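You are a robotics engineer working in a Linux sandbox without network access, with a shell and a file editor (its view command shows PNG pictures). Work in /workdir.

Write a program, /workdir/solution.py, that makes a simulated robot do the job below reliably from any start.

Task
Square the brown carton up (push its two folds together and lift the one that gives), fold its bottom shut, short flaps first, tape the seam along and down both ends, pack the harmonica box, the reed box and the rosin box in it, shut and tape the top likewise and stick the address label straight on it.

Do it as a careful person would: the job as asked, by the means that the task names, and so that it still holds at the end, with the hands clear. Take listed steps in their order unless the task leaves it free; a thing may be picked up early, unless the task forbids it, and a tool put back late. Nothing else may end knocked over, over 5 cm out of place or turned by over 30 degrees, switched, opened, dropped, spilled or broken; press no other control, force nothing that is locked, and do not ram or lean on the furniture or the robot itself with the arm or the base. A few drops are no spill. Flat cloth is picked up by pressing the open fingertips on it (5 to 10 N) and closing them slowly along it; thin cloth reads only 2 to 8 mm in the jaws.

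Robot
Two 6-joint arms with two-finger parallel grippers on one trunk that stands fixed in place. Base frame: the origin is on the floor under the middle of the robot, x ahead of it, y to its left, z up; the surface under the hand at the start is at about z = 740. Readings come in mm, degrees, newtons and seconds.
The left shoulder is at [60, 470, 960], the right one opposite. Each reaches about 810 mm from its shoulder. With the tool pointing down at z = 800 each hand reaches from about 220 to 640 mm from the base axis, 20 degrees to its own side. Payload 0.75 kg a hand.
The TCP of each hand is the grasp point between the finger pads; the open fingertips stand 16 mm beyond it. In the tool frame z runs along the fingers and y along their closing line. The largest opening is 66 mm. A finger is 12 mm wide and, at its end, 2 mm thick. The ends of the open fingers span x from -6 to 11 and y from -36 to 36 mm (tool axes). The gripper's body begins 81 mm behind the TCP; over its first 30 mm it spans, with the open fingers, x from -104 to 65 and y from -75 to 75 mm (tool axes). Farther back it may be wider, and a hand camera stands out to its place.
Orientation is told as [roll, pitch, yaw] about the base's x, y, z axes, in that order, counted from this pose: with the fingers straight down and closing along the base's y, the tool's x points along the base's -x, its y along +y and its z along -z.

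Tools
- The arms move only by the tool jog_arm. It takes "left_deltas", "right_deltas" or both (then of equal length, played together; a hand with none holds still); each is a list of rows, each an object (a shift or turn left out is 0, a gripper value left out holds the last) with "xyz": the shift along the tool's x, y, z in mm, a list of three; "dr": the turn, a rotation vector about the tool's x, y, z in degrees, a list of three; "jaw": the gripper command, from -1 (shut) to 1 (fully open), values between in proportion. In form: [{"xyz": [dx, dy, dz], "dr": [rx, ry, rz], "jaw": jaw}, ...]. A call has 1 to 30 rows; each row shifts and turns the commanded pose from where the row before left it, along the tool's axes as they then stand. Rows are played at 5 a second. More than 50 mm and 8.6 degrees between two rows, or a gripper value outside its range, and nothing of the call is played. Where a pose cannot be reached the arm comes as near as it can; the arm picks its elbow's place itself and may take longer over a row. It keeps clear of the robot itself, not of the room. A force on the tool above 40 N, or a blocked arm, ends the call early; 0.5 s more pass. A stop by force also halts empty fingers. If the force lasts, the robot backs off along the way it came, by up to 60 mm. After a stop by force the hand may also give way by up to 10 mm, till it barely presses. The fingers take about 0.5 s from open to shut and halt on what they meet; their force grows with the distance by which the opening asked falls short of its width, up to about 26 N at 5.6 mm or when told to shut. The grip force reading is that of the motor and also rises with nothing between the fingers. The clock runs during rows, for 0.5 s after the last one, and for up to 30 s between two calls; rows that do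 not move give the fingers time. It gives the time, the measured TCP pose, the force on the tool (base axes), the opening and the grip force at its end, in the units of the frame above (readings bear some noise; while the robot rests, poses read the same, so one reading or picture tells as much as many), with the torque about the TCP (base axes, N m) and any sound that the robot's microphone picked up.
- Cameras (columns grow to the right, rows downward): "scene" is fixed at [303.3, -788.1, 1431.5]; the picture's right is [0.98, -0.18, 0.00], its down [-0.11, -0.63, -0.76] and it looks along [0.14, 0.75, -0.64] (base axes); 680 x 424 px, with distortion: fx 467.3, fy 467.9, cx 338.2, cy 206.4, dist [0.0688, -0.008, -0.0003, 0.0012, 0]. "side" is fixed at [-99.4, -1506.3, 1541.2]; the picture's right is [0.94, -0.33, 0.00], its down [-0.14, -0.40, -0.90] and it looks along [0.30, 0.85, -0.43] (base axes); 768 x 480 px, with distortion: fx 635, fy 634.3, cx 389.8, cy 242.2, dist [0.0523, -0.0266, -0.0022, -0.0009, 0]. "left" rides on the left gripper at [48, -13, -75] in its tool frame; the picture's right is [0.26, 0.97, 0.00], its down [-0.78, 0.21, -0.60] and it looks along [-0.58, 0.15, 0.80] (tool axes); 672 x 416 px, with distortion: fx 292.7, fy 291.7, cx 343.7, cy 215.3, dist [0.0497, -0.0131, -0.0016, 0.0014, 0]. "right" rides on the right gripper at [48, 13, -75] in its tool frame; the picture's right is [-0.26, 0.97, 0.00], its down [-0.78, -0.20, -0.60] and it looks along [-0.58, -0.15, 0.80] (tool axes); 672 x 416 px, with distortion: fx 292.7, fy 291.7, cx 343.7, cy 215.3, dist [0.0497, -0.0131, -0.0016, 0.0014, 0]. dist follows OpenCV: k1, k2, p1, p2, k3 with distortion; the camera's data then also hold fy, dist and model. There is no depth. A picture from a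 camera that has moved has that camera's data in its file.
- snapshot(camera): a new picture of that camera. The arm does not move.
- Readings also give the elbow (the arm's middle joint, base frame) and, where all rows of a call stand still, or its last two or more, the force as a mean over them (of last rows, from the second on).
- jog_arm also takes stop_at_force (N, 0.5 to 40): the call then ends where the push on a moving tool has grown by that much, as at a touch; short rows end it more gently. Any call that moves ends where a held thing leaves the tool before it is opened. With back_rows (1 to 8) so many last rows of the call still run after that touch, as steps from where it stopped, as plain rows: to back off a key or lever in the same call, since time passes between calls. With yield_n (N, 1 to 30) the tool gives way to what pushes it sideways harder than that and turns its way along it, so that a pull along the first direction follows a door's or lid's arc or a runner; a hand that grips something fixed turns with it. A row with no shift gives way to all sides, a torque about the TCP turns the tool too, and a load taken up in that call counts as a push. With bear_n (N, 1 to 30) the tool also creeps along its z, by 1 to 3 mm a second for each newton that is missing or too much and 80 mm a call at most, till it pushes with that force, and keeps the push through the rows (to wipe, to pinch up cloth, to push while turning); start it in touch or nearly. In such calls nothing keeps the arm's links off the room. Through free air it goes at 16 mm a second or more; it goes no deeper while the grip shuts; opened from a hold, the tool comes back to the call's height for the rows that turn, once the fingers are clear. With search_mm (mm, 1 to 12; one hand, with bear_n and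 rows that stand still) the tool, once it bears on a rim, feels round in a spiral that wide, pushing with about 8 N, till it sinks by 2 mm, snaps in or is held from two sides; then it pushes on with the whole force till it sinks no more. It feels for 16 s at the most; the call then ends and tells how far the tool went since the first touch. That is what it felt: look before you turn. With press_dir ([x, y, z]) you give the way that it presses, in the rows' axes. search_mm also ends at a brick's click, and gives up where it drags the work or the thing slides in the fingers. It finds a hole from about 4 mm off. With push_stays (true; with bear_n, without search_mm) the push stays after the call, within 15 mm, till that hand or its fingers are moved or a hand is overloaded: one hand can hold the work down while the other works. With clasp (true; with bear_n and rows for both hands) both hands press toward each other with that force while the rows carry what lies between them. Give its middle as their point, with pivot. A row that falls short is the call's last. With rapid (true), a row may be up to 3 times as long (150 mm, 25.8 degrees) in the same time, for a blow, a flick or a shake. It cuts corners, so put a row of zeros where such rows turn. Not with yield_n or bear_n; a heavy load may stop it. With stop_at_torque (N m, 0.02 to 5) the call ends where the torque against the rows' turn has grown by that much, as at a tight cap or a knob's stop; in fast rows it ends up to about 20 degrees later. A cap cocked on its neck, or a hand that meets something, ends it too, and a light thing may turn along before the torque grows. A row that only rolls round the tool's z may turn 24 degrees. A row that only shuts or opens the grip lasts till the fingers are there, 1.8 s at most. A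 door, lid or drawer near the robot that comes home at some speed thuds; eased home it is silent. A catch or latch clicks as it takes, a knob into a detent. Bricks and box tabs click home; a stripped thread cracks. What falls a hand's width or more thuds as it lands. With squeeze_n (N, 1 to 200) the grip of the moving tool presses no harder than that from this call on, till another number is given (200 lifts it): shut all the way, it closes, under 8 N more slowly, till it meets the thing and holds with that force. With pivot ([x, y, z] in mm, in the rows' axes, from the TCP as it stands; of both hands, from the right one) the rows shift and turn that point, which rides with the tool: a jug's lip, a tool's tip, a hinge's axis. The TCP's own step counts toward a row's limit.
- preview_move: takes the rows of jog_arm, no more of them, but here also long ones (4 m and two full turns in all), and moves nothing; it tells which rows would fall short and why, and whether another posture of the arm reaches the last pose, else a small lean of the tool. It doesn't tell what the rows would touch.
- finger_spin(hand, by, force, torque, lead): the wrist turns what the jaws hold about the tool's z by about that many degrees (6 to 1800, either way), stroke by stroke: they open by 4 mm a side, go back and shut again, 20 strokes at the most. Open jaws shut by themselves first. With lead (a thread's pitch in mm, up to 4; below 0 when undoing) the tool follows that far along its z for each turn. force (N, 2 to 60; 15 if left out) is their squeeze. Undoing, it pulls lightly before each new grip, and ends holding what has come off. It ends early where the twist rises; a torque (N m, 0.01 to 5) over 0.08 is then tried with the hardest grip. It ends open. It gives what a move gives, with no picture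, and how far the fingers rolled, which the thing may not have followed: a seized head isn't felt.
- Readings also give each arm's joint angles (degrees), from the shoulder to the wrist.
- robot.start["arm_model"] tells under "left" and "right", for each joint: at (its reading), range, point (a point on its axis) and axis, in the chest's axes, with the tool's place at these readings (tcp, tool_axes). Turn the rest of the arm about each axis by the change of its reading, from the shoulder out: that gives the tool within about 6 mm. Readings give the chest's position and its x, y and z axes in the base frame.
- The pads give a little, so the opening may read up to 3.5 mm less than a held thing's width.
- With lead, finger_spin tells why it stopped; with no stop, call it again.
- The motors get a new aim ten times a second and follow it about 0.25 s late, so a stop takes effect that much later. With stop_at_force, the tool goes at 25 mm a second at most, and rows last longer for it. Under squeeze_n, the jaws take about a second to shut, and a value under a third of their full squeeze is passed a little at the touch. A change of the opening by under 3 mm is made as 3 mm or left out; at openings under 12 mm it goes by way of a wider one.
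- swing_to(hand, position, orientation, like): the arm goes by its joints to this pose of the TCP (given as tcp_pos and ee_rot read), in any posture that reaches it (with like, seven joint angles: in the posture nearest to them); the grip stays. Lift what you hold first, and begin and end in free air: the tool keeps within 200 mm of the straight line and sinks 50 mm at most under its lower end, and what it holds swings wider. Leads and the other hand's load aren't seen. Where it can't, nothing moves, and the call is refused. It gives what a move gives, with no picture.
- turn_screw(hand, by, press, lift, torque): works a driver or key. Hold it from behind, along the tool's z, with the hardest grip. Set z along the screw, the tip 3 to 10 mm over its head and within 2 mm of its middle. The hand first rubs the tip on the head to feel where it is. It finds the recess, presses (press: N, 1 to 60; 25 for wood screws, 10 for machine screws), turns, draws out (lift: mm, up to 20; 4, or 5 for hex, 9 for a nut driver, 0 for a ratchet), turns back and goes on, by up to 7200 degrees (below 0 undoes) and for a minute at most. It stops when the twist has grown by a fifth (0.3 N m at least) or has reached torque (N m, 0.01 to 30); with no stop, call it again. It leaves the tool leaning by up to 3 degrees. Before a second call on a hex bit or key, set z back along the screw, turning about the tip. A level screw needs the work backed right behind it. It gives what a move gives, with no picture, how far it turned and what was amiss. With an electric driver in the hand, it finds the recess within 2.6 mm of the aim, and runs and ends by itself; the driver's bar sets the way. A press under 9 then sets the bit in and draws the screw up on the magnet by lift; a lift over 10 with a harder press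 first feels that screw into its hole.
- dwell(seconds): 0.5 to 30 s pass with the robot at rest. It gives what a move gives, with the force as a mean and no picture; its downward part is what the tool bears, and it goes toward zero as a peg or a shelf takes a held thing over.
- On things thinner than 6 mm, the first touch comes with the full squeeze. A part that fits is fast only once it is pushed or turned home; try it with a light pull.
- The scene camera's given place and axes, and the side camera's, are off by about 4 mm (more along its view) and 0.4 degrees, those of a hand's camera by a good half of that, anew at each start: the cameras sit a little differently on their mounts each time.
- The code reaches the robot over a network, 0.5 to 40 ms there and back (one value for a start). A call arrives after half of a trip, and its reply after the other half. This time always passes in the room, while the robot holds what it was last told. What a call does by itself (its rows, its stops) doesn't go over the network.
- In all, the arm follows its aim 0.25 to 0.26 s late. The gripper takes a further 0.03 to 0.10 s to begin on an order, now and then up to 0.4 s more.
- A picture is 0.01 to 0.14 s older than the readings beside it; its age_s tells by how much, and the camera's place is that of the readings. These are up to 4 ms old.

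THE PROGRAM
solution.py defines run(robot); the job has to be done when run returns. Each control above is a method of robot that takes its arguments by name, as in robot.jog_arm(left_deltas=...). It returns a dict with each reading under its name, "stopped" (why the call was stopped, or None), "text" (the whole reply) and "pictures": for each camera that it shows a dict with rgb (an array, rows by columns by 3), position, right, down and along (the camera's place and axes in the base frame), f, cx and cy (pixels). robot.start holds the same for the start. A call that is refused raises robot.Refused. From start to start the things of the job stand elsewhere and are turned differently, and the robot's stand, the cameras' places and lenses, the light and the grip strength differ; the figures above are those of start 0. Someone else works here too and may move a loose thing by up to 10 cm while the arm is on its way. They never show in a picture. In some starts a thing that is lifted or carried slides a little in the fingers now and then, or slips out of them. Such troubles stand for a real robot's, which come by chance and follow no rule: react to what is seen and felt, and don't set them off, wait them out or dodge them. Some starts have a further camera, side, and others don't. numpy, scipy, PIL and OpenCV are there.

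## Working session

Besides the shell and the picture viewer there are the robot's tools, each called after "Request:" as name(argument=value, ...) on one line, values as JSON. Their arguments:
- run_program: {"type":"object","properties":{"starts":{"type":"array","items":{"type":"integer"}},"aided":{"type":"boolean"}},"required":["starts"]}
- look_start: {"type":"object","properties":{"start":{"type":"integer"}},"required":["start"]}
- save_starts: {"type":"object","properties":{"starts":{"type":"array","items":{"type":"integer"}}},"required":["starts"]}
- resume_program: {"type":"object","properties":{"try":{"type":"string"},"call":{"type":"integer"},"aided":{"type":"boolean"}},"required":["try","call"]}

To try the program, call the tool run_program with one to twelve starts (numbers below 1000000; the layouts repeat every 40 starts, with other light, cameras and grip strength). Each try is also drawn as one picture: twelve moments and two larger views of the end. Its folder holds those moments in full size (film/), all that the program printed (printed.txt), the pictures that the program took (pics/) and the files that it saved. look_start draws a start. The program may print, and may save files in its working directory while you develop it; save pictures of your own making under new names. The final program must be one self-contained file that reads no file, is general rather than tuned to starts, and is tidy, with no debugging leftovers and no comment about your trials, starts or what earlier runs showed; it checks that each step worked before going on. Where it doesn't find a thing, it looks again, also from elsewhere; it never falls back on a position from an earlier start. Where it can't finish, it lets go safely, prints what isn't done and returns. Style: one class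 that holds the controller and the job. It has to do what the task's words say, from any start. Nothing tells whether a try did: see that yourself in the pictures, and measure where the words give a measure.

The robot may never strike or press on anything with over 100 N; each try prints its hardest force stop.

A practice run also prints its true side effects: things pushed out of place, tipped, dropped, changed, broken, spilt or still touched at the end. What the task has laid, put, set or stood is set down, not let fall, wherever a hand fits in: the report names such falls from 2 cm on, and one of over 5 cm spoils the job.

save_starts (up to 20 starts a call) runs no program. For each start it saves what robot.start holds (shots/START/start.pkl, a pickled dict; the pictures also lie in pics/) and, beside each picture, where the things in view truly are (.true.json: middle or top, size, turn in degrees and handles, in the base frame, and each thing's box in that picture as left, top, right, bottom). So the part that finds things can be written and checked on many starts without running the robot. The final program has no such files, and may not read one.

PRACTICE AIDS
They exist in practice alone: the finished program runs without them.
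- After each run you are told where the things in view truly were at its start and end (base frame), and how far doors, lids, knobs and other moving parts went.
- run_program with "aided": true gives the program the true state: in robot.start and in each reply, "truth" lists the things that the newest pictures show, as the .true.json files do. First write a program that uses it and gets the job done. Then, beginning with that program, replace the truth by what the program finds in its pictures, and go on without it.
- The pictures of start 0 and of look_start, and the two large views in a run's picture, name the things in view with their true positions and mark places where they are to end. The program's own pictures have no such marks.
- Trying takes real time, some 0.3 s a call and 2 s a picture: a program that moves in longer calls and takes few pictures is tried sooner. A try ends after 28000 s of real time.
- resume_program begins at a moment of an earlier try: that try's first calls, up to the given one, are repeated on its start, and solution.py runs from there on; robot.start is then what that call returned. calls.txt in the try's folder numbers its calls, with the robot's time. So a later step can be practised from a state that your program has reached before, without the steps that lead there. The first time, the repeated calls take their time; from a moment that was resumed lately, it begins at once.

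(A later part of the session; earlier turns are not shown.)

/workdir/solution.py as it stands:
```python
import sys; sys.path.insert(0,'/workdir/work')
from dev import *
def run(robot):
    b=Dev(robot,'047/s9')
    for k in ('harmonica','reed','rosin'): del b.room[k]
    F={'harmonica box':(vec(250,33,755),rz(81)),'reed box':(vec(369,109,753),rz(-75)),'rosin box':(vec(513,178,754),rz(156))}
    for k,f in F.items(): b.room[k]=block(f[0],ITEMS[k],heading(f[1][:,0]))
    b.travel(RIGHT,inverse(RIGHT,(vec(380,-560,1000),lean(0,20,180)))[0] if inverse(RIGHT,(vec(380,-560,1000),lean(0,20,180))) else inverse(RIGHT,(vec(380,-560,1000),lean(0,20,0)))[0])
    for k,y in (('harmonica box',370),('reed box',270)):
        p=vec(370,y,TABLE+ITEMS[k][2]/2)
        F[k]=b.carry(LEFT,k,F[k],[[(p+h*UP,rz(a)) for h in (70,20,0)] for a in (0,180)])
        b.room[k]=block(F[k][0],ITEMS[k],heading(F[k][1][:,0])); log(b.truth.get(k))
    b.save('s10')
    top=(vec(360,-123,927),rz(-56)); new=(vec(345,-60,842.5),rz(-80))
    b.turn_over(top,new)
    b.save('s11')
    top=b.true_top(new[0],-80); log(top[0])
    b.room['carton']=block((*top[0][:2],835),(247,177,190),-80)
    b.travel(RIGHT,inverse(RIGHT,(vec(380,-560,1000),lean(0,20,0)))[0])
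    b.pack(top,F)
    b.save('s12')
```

```bash
cd /workdir; for r in 031 032 037 040; do echo == $r; cat runs/${r}_start1/solution.py; cat runs/${r}_start1/log.txt | cut -c1-190; done
```

```text
== 031
import sys; sys.path.insert(0,'/workdir/work')
from dev import *
def run(robot):
    b=Dev(robot,cal=1)
    b.room['feeder']=block((535,70,778),(150,120,76))
    b.square_up((390,-45),0,45)
   left chooses (90,) score 12
   right chooses () score 29
in #10 t=26 L p[387 -37 756] e[-0.1 -2.6  5.1] F[-6 10  5] g0.0 R p[ 388 -467  758] e[ 1.6 -3.3  0.4] F[ 3 -4 -2] g0.0
     carton [390.0, -166.0, 742.0] -90.0 0 lw=2
free #16 t=39 L p[387 -37 753] e[4.4 1.  3. ] F[-3  5  2] g0.0 R p[ 390 -477  890] e[2.5 1.5 0.8] F[ 0  0 -5] g0.0
     carton [393.0, -166.0, 742.0] -89.0 0 lw=14
   right chooses (90,) score 29
70 #23 t=60 L p[393 -35 753] e[10.1  2.9  2.5] F[0 4 4] g0.0 R p[ 396 -316  908] e[  5.8 -11.1   4. ] F[-1 -8  1] g66.1
     carton [397.0, -166.0, 744.0] -89.0 1 ftf=0 lw=68 rw=68
shift #26 t=61 L p[396 -70 751] e[ 8.8  6.4 -1.6] F[-5 10  3] g0.0 R p[ 391 -355  906] e[ 0.7 -5.2  1.4] F[ 6 -1  2] g65.9
     carton [398.0, -203.0, 743.0] -90.0 1 fbf=1 ftf=0 lw=68 rw=68
82 #29 t=63 L p[396 -71 751] e[ 8.9  6.1 -1.8] F[-6 11  4] g0.0 R p[ 397 -338  912] e[ 5.  -9.7  4.4] F[-5 -8  5] g66.1
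     carton [400.0, -203.0, 742.0] -89.0 0 fbf=1 ftf=0 lw=76 rw=76
SAVED s1 call 29
98 #32 t=66 L p[389  17 809] e[ 1.8  3.5 -9.2] F[ 5 -3 -9] g0.0 R p[ 395 -293  909] e[ 2.6 -4.   1.4] F[-5 -5  1] g65.9
     carton [394.0, -111.0, 772.0] -88.0 13 fbf=1 ftf=0 ltf=0 lw=71 rw=71
110 #36 t=70 L p[387 129 938] e[ 0.3 -3.8 -0.9] F[ 5 -4 -2] g0.0 R p[ 392 -267  910] e[-0.  -6.5 10.7] F[-16 -15  22] g66.1
     carton [398.0, -106.0, 754.0] -92.0 5 fbf=8 lbf=0 ltf=2 lw=70 rw=70
  STOP stopped in row 6 (right hand): the force on the tool passed its limit at 44 N (the readings are from after the stop); the commanded pose is now the measured one
== 032
import sys; sys.path.insert(0,'/workdir/work')
from dev import *
def run(robot):
    b=Dev(robot,cal=1)
    b.room['feeder']=block((535,70,778),(150,120,76))
    b.square_up((390,-45),0,45)
   left chooses (90,) score 12
   right chooses () score 29
in #10 t=26 L p[387 -37 756] e[-0.2 -2.3  5.1] F[-6  9  4] g0.0 R p[ 388 -467  758] e[ 1.6 -2.9  0.4] F[ 3 -4 -2] g0.0
     carton [390.0, -166.0, 742.0] -90.0 0 lw=2
free #16 t=39 L p[387 -37 753] e[4.4 0.3 2.6] F[-3  5  2] g0.0 R p[ 389 -478  891] e[2.3 1.1 1.6] F[-1  0 -4] g0.0
     carton [394.0, -167.0, 742.0] -89.0 0 lw=14
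   right chooses (90,) score 29
70 #24 t=60 L p[392 -35 753] e[9.1 2.7 2.5] F[-2  5  4] g0.0 R p[ 394 -311  913] e[ 3.6 -5.3  4. ] F[-1 -4  0] g65.9
     carton [398.0, -166.0, 742.0] -89.0 0 lw=72 rw=72
shift #27 t=62 L p[396 -73 752] e[ 8.8  3.9 -0.9] F[-3  8  2] g0.0 R p[ 392 -355  911] e[ 1.8 -4.   2.1] F[ 5 -1  3] g65.9
     carton [400.0, -206.0, 743.0] -91.0 0 fbf=0 lw=70 rw=70
87 #30 t=64 L p[395 -74 751] e[ 8.4  3.1 -1.2] F[-2  6  1] g0.0 R p[ 395 -317  921] e[ 3.3 -3.3  6.8] F[-6 -5  9] g65.9
     carton [400.0, -207.0, 743.0] -90.0 1 fbf=0 ftf=0 lw=85 rw=85
87 #33 t=65 L p[395 -74 751] e[ 8.4  3.1 -1.3] F[-2  6  1] g0.0 R p[ 396 -307  922] e[ 3.6 -1.8  7.4] F[-6 -4  7] g65.9
     carton [400.0, -207.0, 743.0] -90.0 1 fbf=0 ftf=0 lw=89 rw=89
87 #36 t=66 L p[395 -74 751] e[ 8.3  3.  -1.4] F[-1  6  1] g0.0 R p[ 396 -306  921] e[ 3.7 -0.   7.3] F[-3 -2  7] g65.9
     carton [401.0, -207.0, 743.0] -90.0 1 fbf=0 ftf=0 lw=89 rw=89
87 #39 t=67 L p[395 -74 751] e[ 7.6  2.5 -1.5] F[-3  6  1] g0.0 R p[ 396 -307  921] e[4.  1.2 7.3] F[1 0 8] g65.9
     carton [400.0, -207.0, 743.0] -89.0 1 fbf=0 ftf=0 lw=89 rw=89
SAVED s1 call 39
100 #42 t=70 L p[386  10 817] e[-1.1 -2.9 -1.4] F[ 5 -6 -4] g0.0 R p[ 396 -275  918] e[ 4.  -0.2  6.3] F[-3 -4  5] g65.9
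     carton [401.0, -206.0, 742.0] -89.0 0 fbf=0 lw=101 rw=101
110 #46 t=73 L p[388 137 939] e[ 0.6 -1.4 -0.1] F[ 6 -3 -2] g0.0 R p[ 395 -249  910] e[2.7 0.8 5.3] F[-3 -2  4] g65.9
     carton [401.0, -206.0, 742.0] -89.0 0 fbf=0 ftf=0 lw=111 rw=111
over #49 t=77 L p[387 137 939] e[ 0.4 -1.4 -0.3] F[ 4 -4 -3] g0.0 R p[ 391 -258  871] e[-1.1  5.2 12.6] F[-4  0 23] g65.7
     carton [397.0, -262.0, 742.0] -89.0 0 fbf=0 ftf=0 lw=135 rw=135
dwelt #53 t=138 L p[387 139 941] e[-0.3  0.5  2.5] F[ 1  1 -1] g0.0 R p[ 394 -259  871] e[ 1.9  5.  12.3] F[-3  0 18] g65.9
     carton [400.0, -261.0, 742.0] -89.0 0 fbf=0 ftf=0 lw=135 rw=135
free #56 t=144 L p[387 139 941] e[-0.3  0.5  2.7] F[ 1  0 -1] g0.0 R p[ 392 -394  960] e[0.1 0.2 0.7] F[ 0  1 -4] g65.5
     carton [397.0, -272.0, 742.0] -89.0 0 fbf=0 ftf=0 lw=94 rw=94
SAVED s2 call 56
== 037
import sys; sys.path.insert(0,'/workdir/work')
from dev import *
def run(robot):
    b=Dev(robot,'032/s2'); b.room1()
    b.room['carton']=block((397,-266,828),(276,260,178))
    b.travel(RIGHT,inverse(RIGHT,(vec(400,-600,1050),lean(0,10)))[0])
    b.stand_up(vec(397,-266),-89,vec(385,-170),-50)
    b.save('s3')
   left chooses (-70, 40, 0) score 16
at #63 t=158 L p[ 271 -198  929] e[0.8 0.4 3.4] F[-1 12  2] g47.7 R p[ 398 -601 1054] e[-1.5 -0.6  3.8] F[ 1  0 -1] g65.5
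     carton [397.0, -272.0, 742.0] -89.0 0 fbf=0 ftf=0 lw=94 rw=94
tip #67 t=162 L p[ 295 -160 1001] e[ 1.3 -0.2 -6.5] F[ 2 -9 -3] g2.5 R p[ 399 -601 1054] e[-1.3 -0.5  4.3] F[ 1  0 -2] g65.5
     carton [349.0, -238.0, 789.0] -89.0 22 bbf=-5 fbf=0 ftf=2 lw=95 rw=95
tip #70 t=165 L p[ 317 -120 1048] e[ 1.8  0.  -8.2] F[ 1 -1 -4] g2.5 R p[ 399 -601 1055] e[-1.3 -0.6  4.6] F[ 1  2 -1] g65.5
     carton [286.0, -194.0, 835.0] -89.0 45 bbf=-3 fbf=0 lw=94 rw=94
tip #73 t=167 L p[ 325 -101 1065] e[ 0.1  0.4 -2.7] F[-6  9 -4] g2.3 R p[ 398 -601 1055] e[-1.5 -0.9  5.1] F[ 1  0 -1] g65.5
     carton [221.0, -166.0, 876.0] -89.0 64 bbf=-3 fbf=0 ftf=1 lw=90 rw=90
tip #76 t=170 L p[ 385  -94 1042] e[ 0.2  0.9 -1.2] F[-6 10 -5] g2.3 R p[ 398 -601 1055] e[-1.5 -0.9  5.4] F[ 1 -1 -1] g65.5
     carton [267.0, -209.0, 889.0] -68.0 81 bbf=-3 fbf=0 ftf=1 lw=90 rw=90
tip #79 t=172 L p[ 415  -53 1001] e[ 0.9  0.7 -0.9] F[  7 -11   2] g2.3 R p[ 398 -601 1056] e[-1.5 -1.1  5.6] F[1 0 0] g65.5
     carton [315.0, -222.0, 891.0] -50.0 95 bbf=-3 fbf=0 lw=90 rw=90
free #83 t=176 L p[ 398  -26 1035] e[-0.1 -0.4 -5.1] F[  6 -10   2] g40.3 R p[ 399 -601 1056] e[-1.2 -1.2  6.1] F[2 0 0] g65.5
     carton [312.0, -221.0, 876.0] -50.0 90 bbf=-1 btf=0 fbf=0 lw=90 rw=90
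SAVED s3 call 83
== 040
import sys; sys.path.insert(0,'/workdir/work')
from dev import *
def run(robot):
    b=Dev(robot,'032/s2'); b.room1()
    b.room['carton']=block((397,-266,828),(276,260,178))
    b.travel(RIGHT,inverse(RIGHT,(vec(400,-600,1050),lean(0,10)))[0])
    b.stand_up(vec(397,-266),-89,vec(384,-148),-50)
    b.save('s3')
    top=b.true_top(vec(378,-144,927),-50)
    b.room['carton']=block((*top[0][:2],876),(247,177,274),-50)
    b.fold_short(top)
    b.save('s4')
    top=b.true_top(vec(378,-144,927),-50)
    b.fold_long(top)
    b.save('s5')
   left chooses (-70, 40, 0) score 16
at #63 t=158 L p[ 272 -198  928] e[ 1.1 -0.1  2.8] F[-1 12  2] g47.7 R p[ 398 -601 1054] e[-1.7 -0.9  4.3] F[ 1 -1 -1] g65.5
     carton [397.0, -272.0, 742.0] -89.0 0 fbf=0 ftf=0 lw=94 rw=94
tip #67 t=163 L p[ 295 -151 1001] e[ 1.6 -0.6 -6.2] F[  2 -10  -3] g2.5 R p[ 398 -601 1055] e[-1.7 -1.   4.9] F[ 1 -2 -1] g65.5
     carton [347.0, -230.0, 789.0] -89.0 22 bbf=-5 fbf=0 ftf=2 lw=96 rw=96
tip #70 t=165 L p[ 317 -102 1048] e[ 1.9  0.8 -8.5] F[ 1  0 -4] g2.5 R p[ 398 -601 1055] e[-1.6 -0.6  5. ] F[ 2  0 -1] g65.5
     carton [286.0, -178.0, 834.0] -88.0 44 bbf=-3 fbf=0 lw=94 rw=94
tip #73 t=167 L p[ 324  -79 1066] e[ 0.7 -0.2 -2. ] F[-6  9 -4] g2.3 R p[ 398 -601 1055] e[-1.6 -0.7  5.3] F[ 1 -1  0] g65.5
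     carton [220.0, -143.0, 876.0] -89.0 64 bbf=-3 fbf=0 ftf=1 lw=90 rw=90
tip #76 t=170 L p[ 385  -72 1042] e[ 0.6  0.7 -0.9] F[-6 10 -5] g2.5 R p[ 398 -601 1056] e[-1.6 -0.8  5.5] F[ 1 -2  0] g65.5
     carton [264.0, -180.0, 888.0] -68.0 80 bbf=-3 fbf=0 ftf=1 lw=88 rw=88
tip #79 t=172 L p[ 414  -31 1001] e[ 1.   0.6 -1. ] F[ 6 -9  2] g2.5 R p[ 398 -601 1056] e[-1.7 -1.2  5.8] F[ 2 -1 -1] g65.5
     carton [309.0, -195.0, 891.0] -50.0 95 bbf=-3 fbf=0 lw=88 rw=88
free #83 t=176 L p[ 397   -5 1037] e[-0.  -1.3 -3.4] F[ 6 -8  0] g40.5 R p[ 398 -601 1056] e[-1.7 -1.2  6.1] F[ 1  0 -1] g65.5
     carton [307.0, -194.0, 876.0] -50.0 90 bbf=-1 btf=0 fbf=0 lw=88 rw=88
SAVED s3 call 83
   both choose (0,) (180,) score 14
32 #89 t=190 L p[302 -59 988] e[-4.6  0.1  1.7] F[-7 11  0] g0.0 R p[ 452 -235  981] e[  9.1 -14.4  -2.3] F[12 -3  2] g0.0
     carton [306.0, -192.0, 876.0] -50.0 90 bbf=-1 fbf=0 ftf=1 lbf=27 lw=88 rbf=19 rw=88
81 #92 t=193 L p[330 -92 962] e[-3.4 -1.3  7.7] F[-5  9  3] g0.0 R p[ 425 -200  954] e[  8.  -10.    2.5] F[ 3 -3  6] g0.0
     carton [304.0, -191.0, 876.0] -50.0 90 bbf=-1 fbf=0 ftf=1 lbf=72 lw=88 rbf=72 rw=88
over #95 t=196 L p[330 -81 899] e[ 5.3 -0.2  7.6] F[-5 11  1] g0.0 R p[ 421 -195  892] e[-4.4  5.9  1.8] F[6 6 1] g0.0
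     carton [305.0, -190.0, 876.0] -50.0 90 bbf=-1 btf=1 fbf=0 lbf=133 lw=88 rbf=135 rw=88
settled #99 t=198 L p[322 -80 891] e[ 0.8 -1.6  2. ] F[ 0  0 -2] g0.0 R p[ 426 -200  891] e[-5.   7.8  2.6] F[0 4 3] g0.0
     carton [305.0, -190.0, 876.0] -50.0 90 bbf=-1 fbf=0 ftf=0 lbf=142 lw=88 rbf=141 rw=88
free #102 t=202 L p[ 305  -56 1023] e[ 1.2 -0.1 -3.9] F[ 4 -9  0] g0.0 R p[ 446 -225 1024] e[-0.1 -0.1 -0.5] F[-9 -2 -2] g0.0
     carton [305.0, -190.0, 876.0] -50.0 90 bbf=-1 fbf=0 ftf=0 lbf=78 lw=88 rbf=78 rw=88
SAVED s4 call 102
   both choose (55, 50, 180) (-30, 35, 90) score 23
45 #108 t=218 L p[453 -66 992] e[45.9 30.5  6.7] F[ 0 15  1] g0.0 R p[ 321 -170  982] e[-9.   0.3 -1.9] F[-13 -11   4] g0.0
     carton [323.0, -174.0, 876.0] -58.0 90 bbf=12 btf=1 fbf=12 ftf=-2 lbf=78 lw=89 rbf=78 rw=89
  STOP stopped in row 8 (left hand): the arm was blocked (hand on something outside); the commanded pose is now the measured one
```

```bash
cd /workdir; ls work work/src; wc -l work/src/*.py work/dev.py
```

```text
work:
__pycache__
base.py
bot.py
bot_old.py
build.sh
c1.png
c2.png
c3.png
cal1.py
cal2.py
cal3.py
dev.py
edge.py
film.py
geo.pkl
gunx.py
lay.py
lg
m1.png
m2.png
maps.py
mont.py
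rect.py
sag.py
sq.py
src
tr.py
trk.py

work/src:
00_head.py
10_geom.py
20_ctl.py
50_square.py
52_stand.py
55_clasp.py
58_pack.py
60_fold.py
70_tape.py
   29 work/src/00_head.py
  176 work/src/10_geom.py
  309 work/src/20_ctl.py
   79 work/src/50_square.py
   36 work/src/52_stand.py
   50 work/src/55_clasp.py
   64 work/src/58_pack.py
   82 work/src/60_fold.py
   74 work/src/70_tape.py
  104 work/dev.py
 1003 total
```

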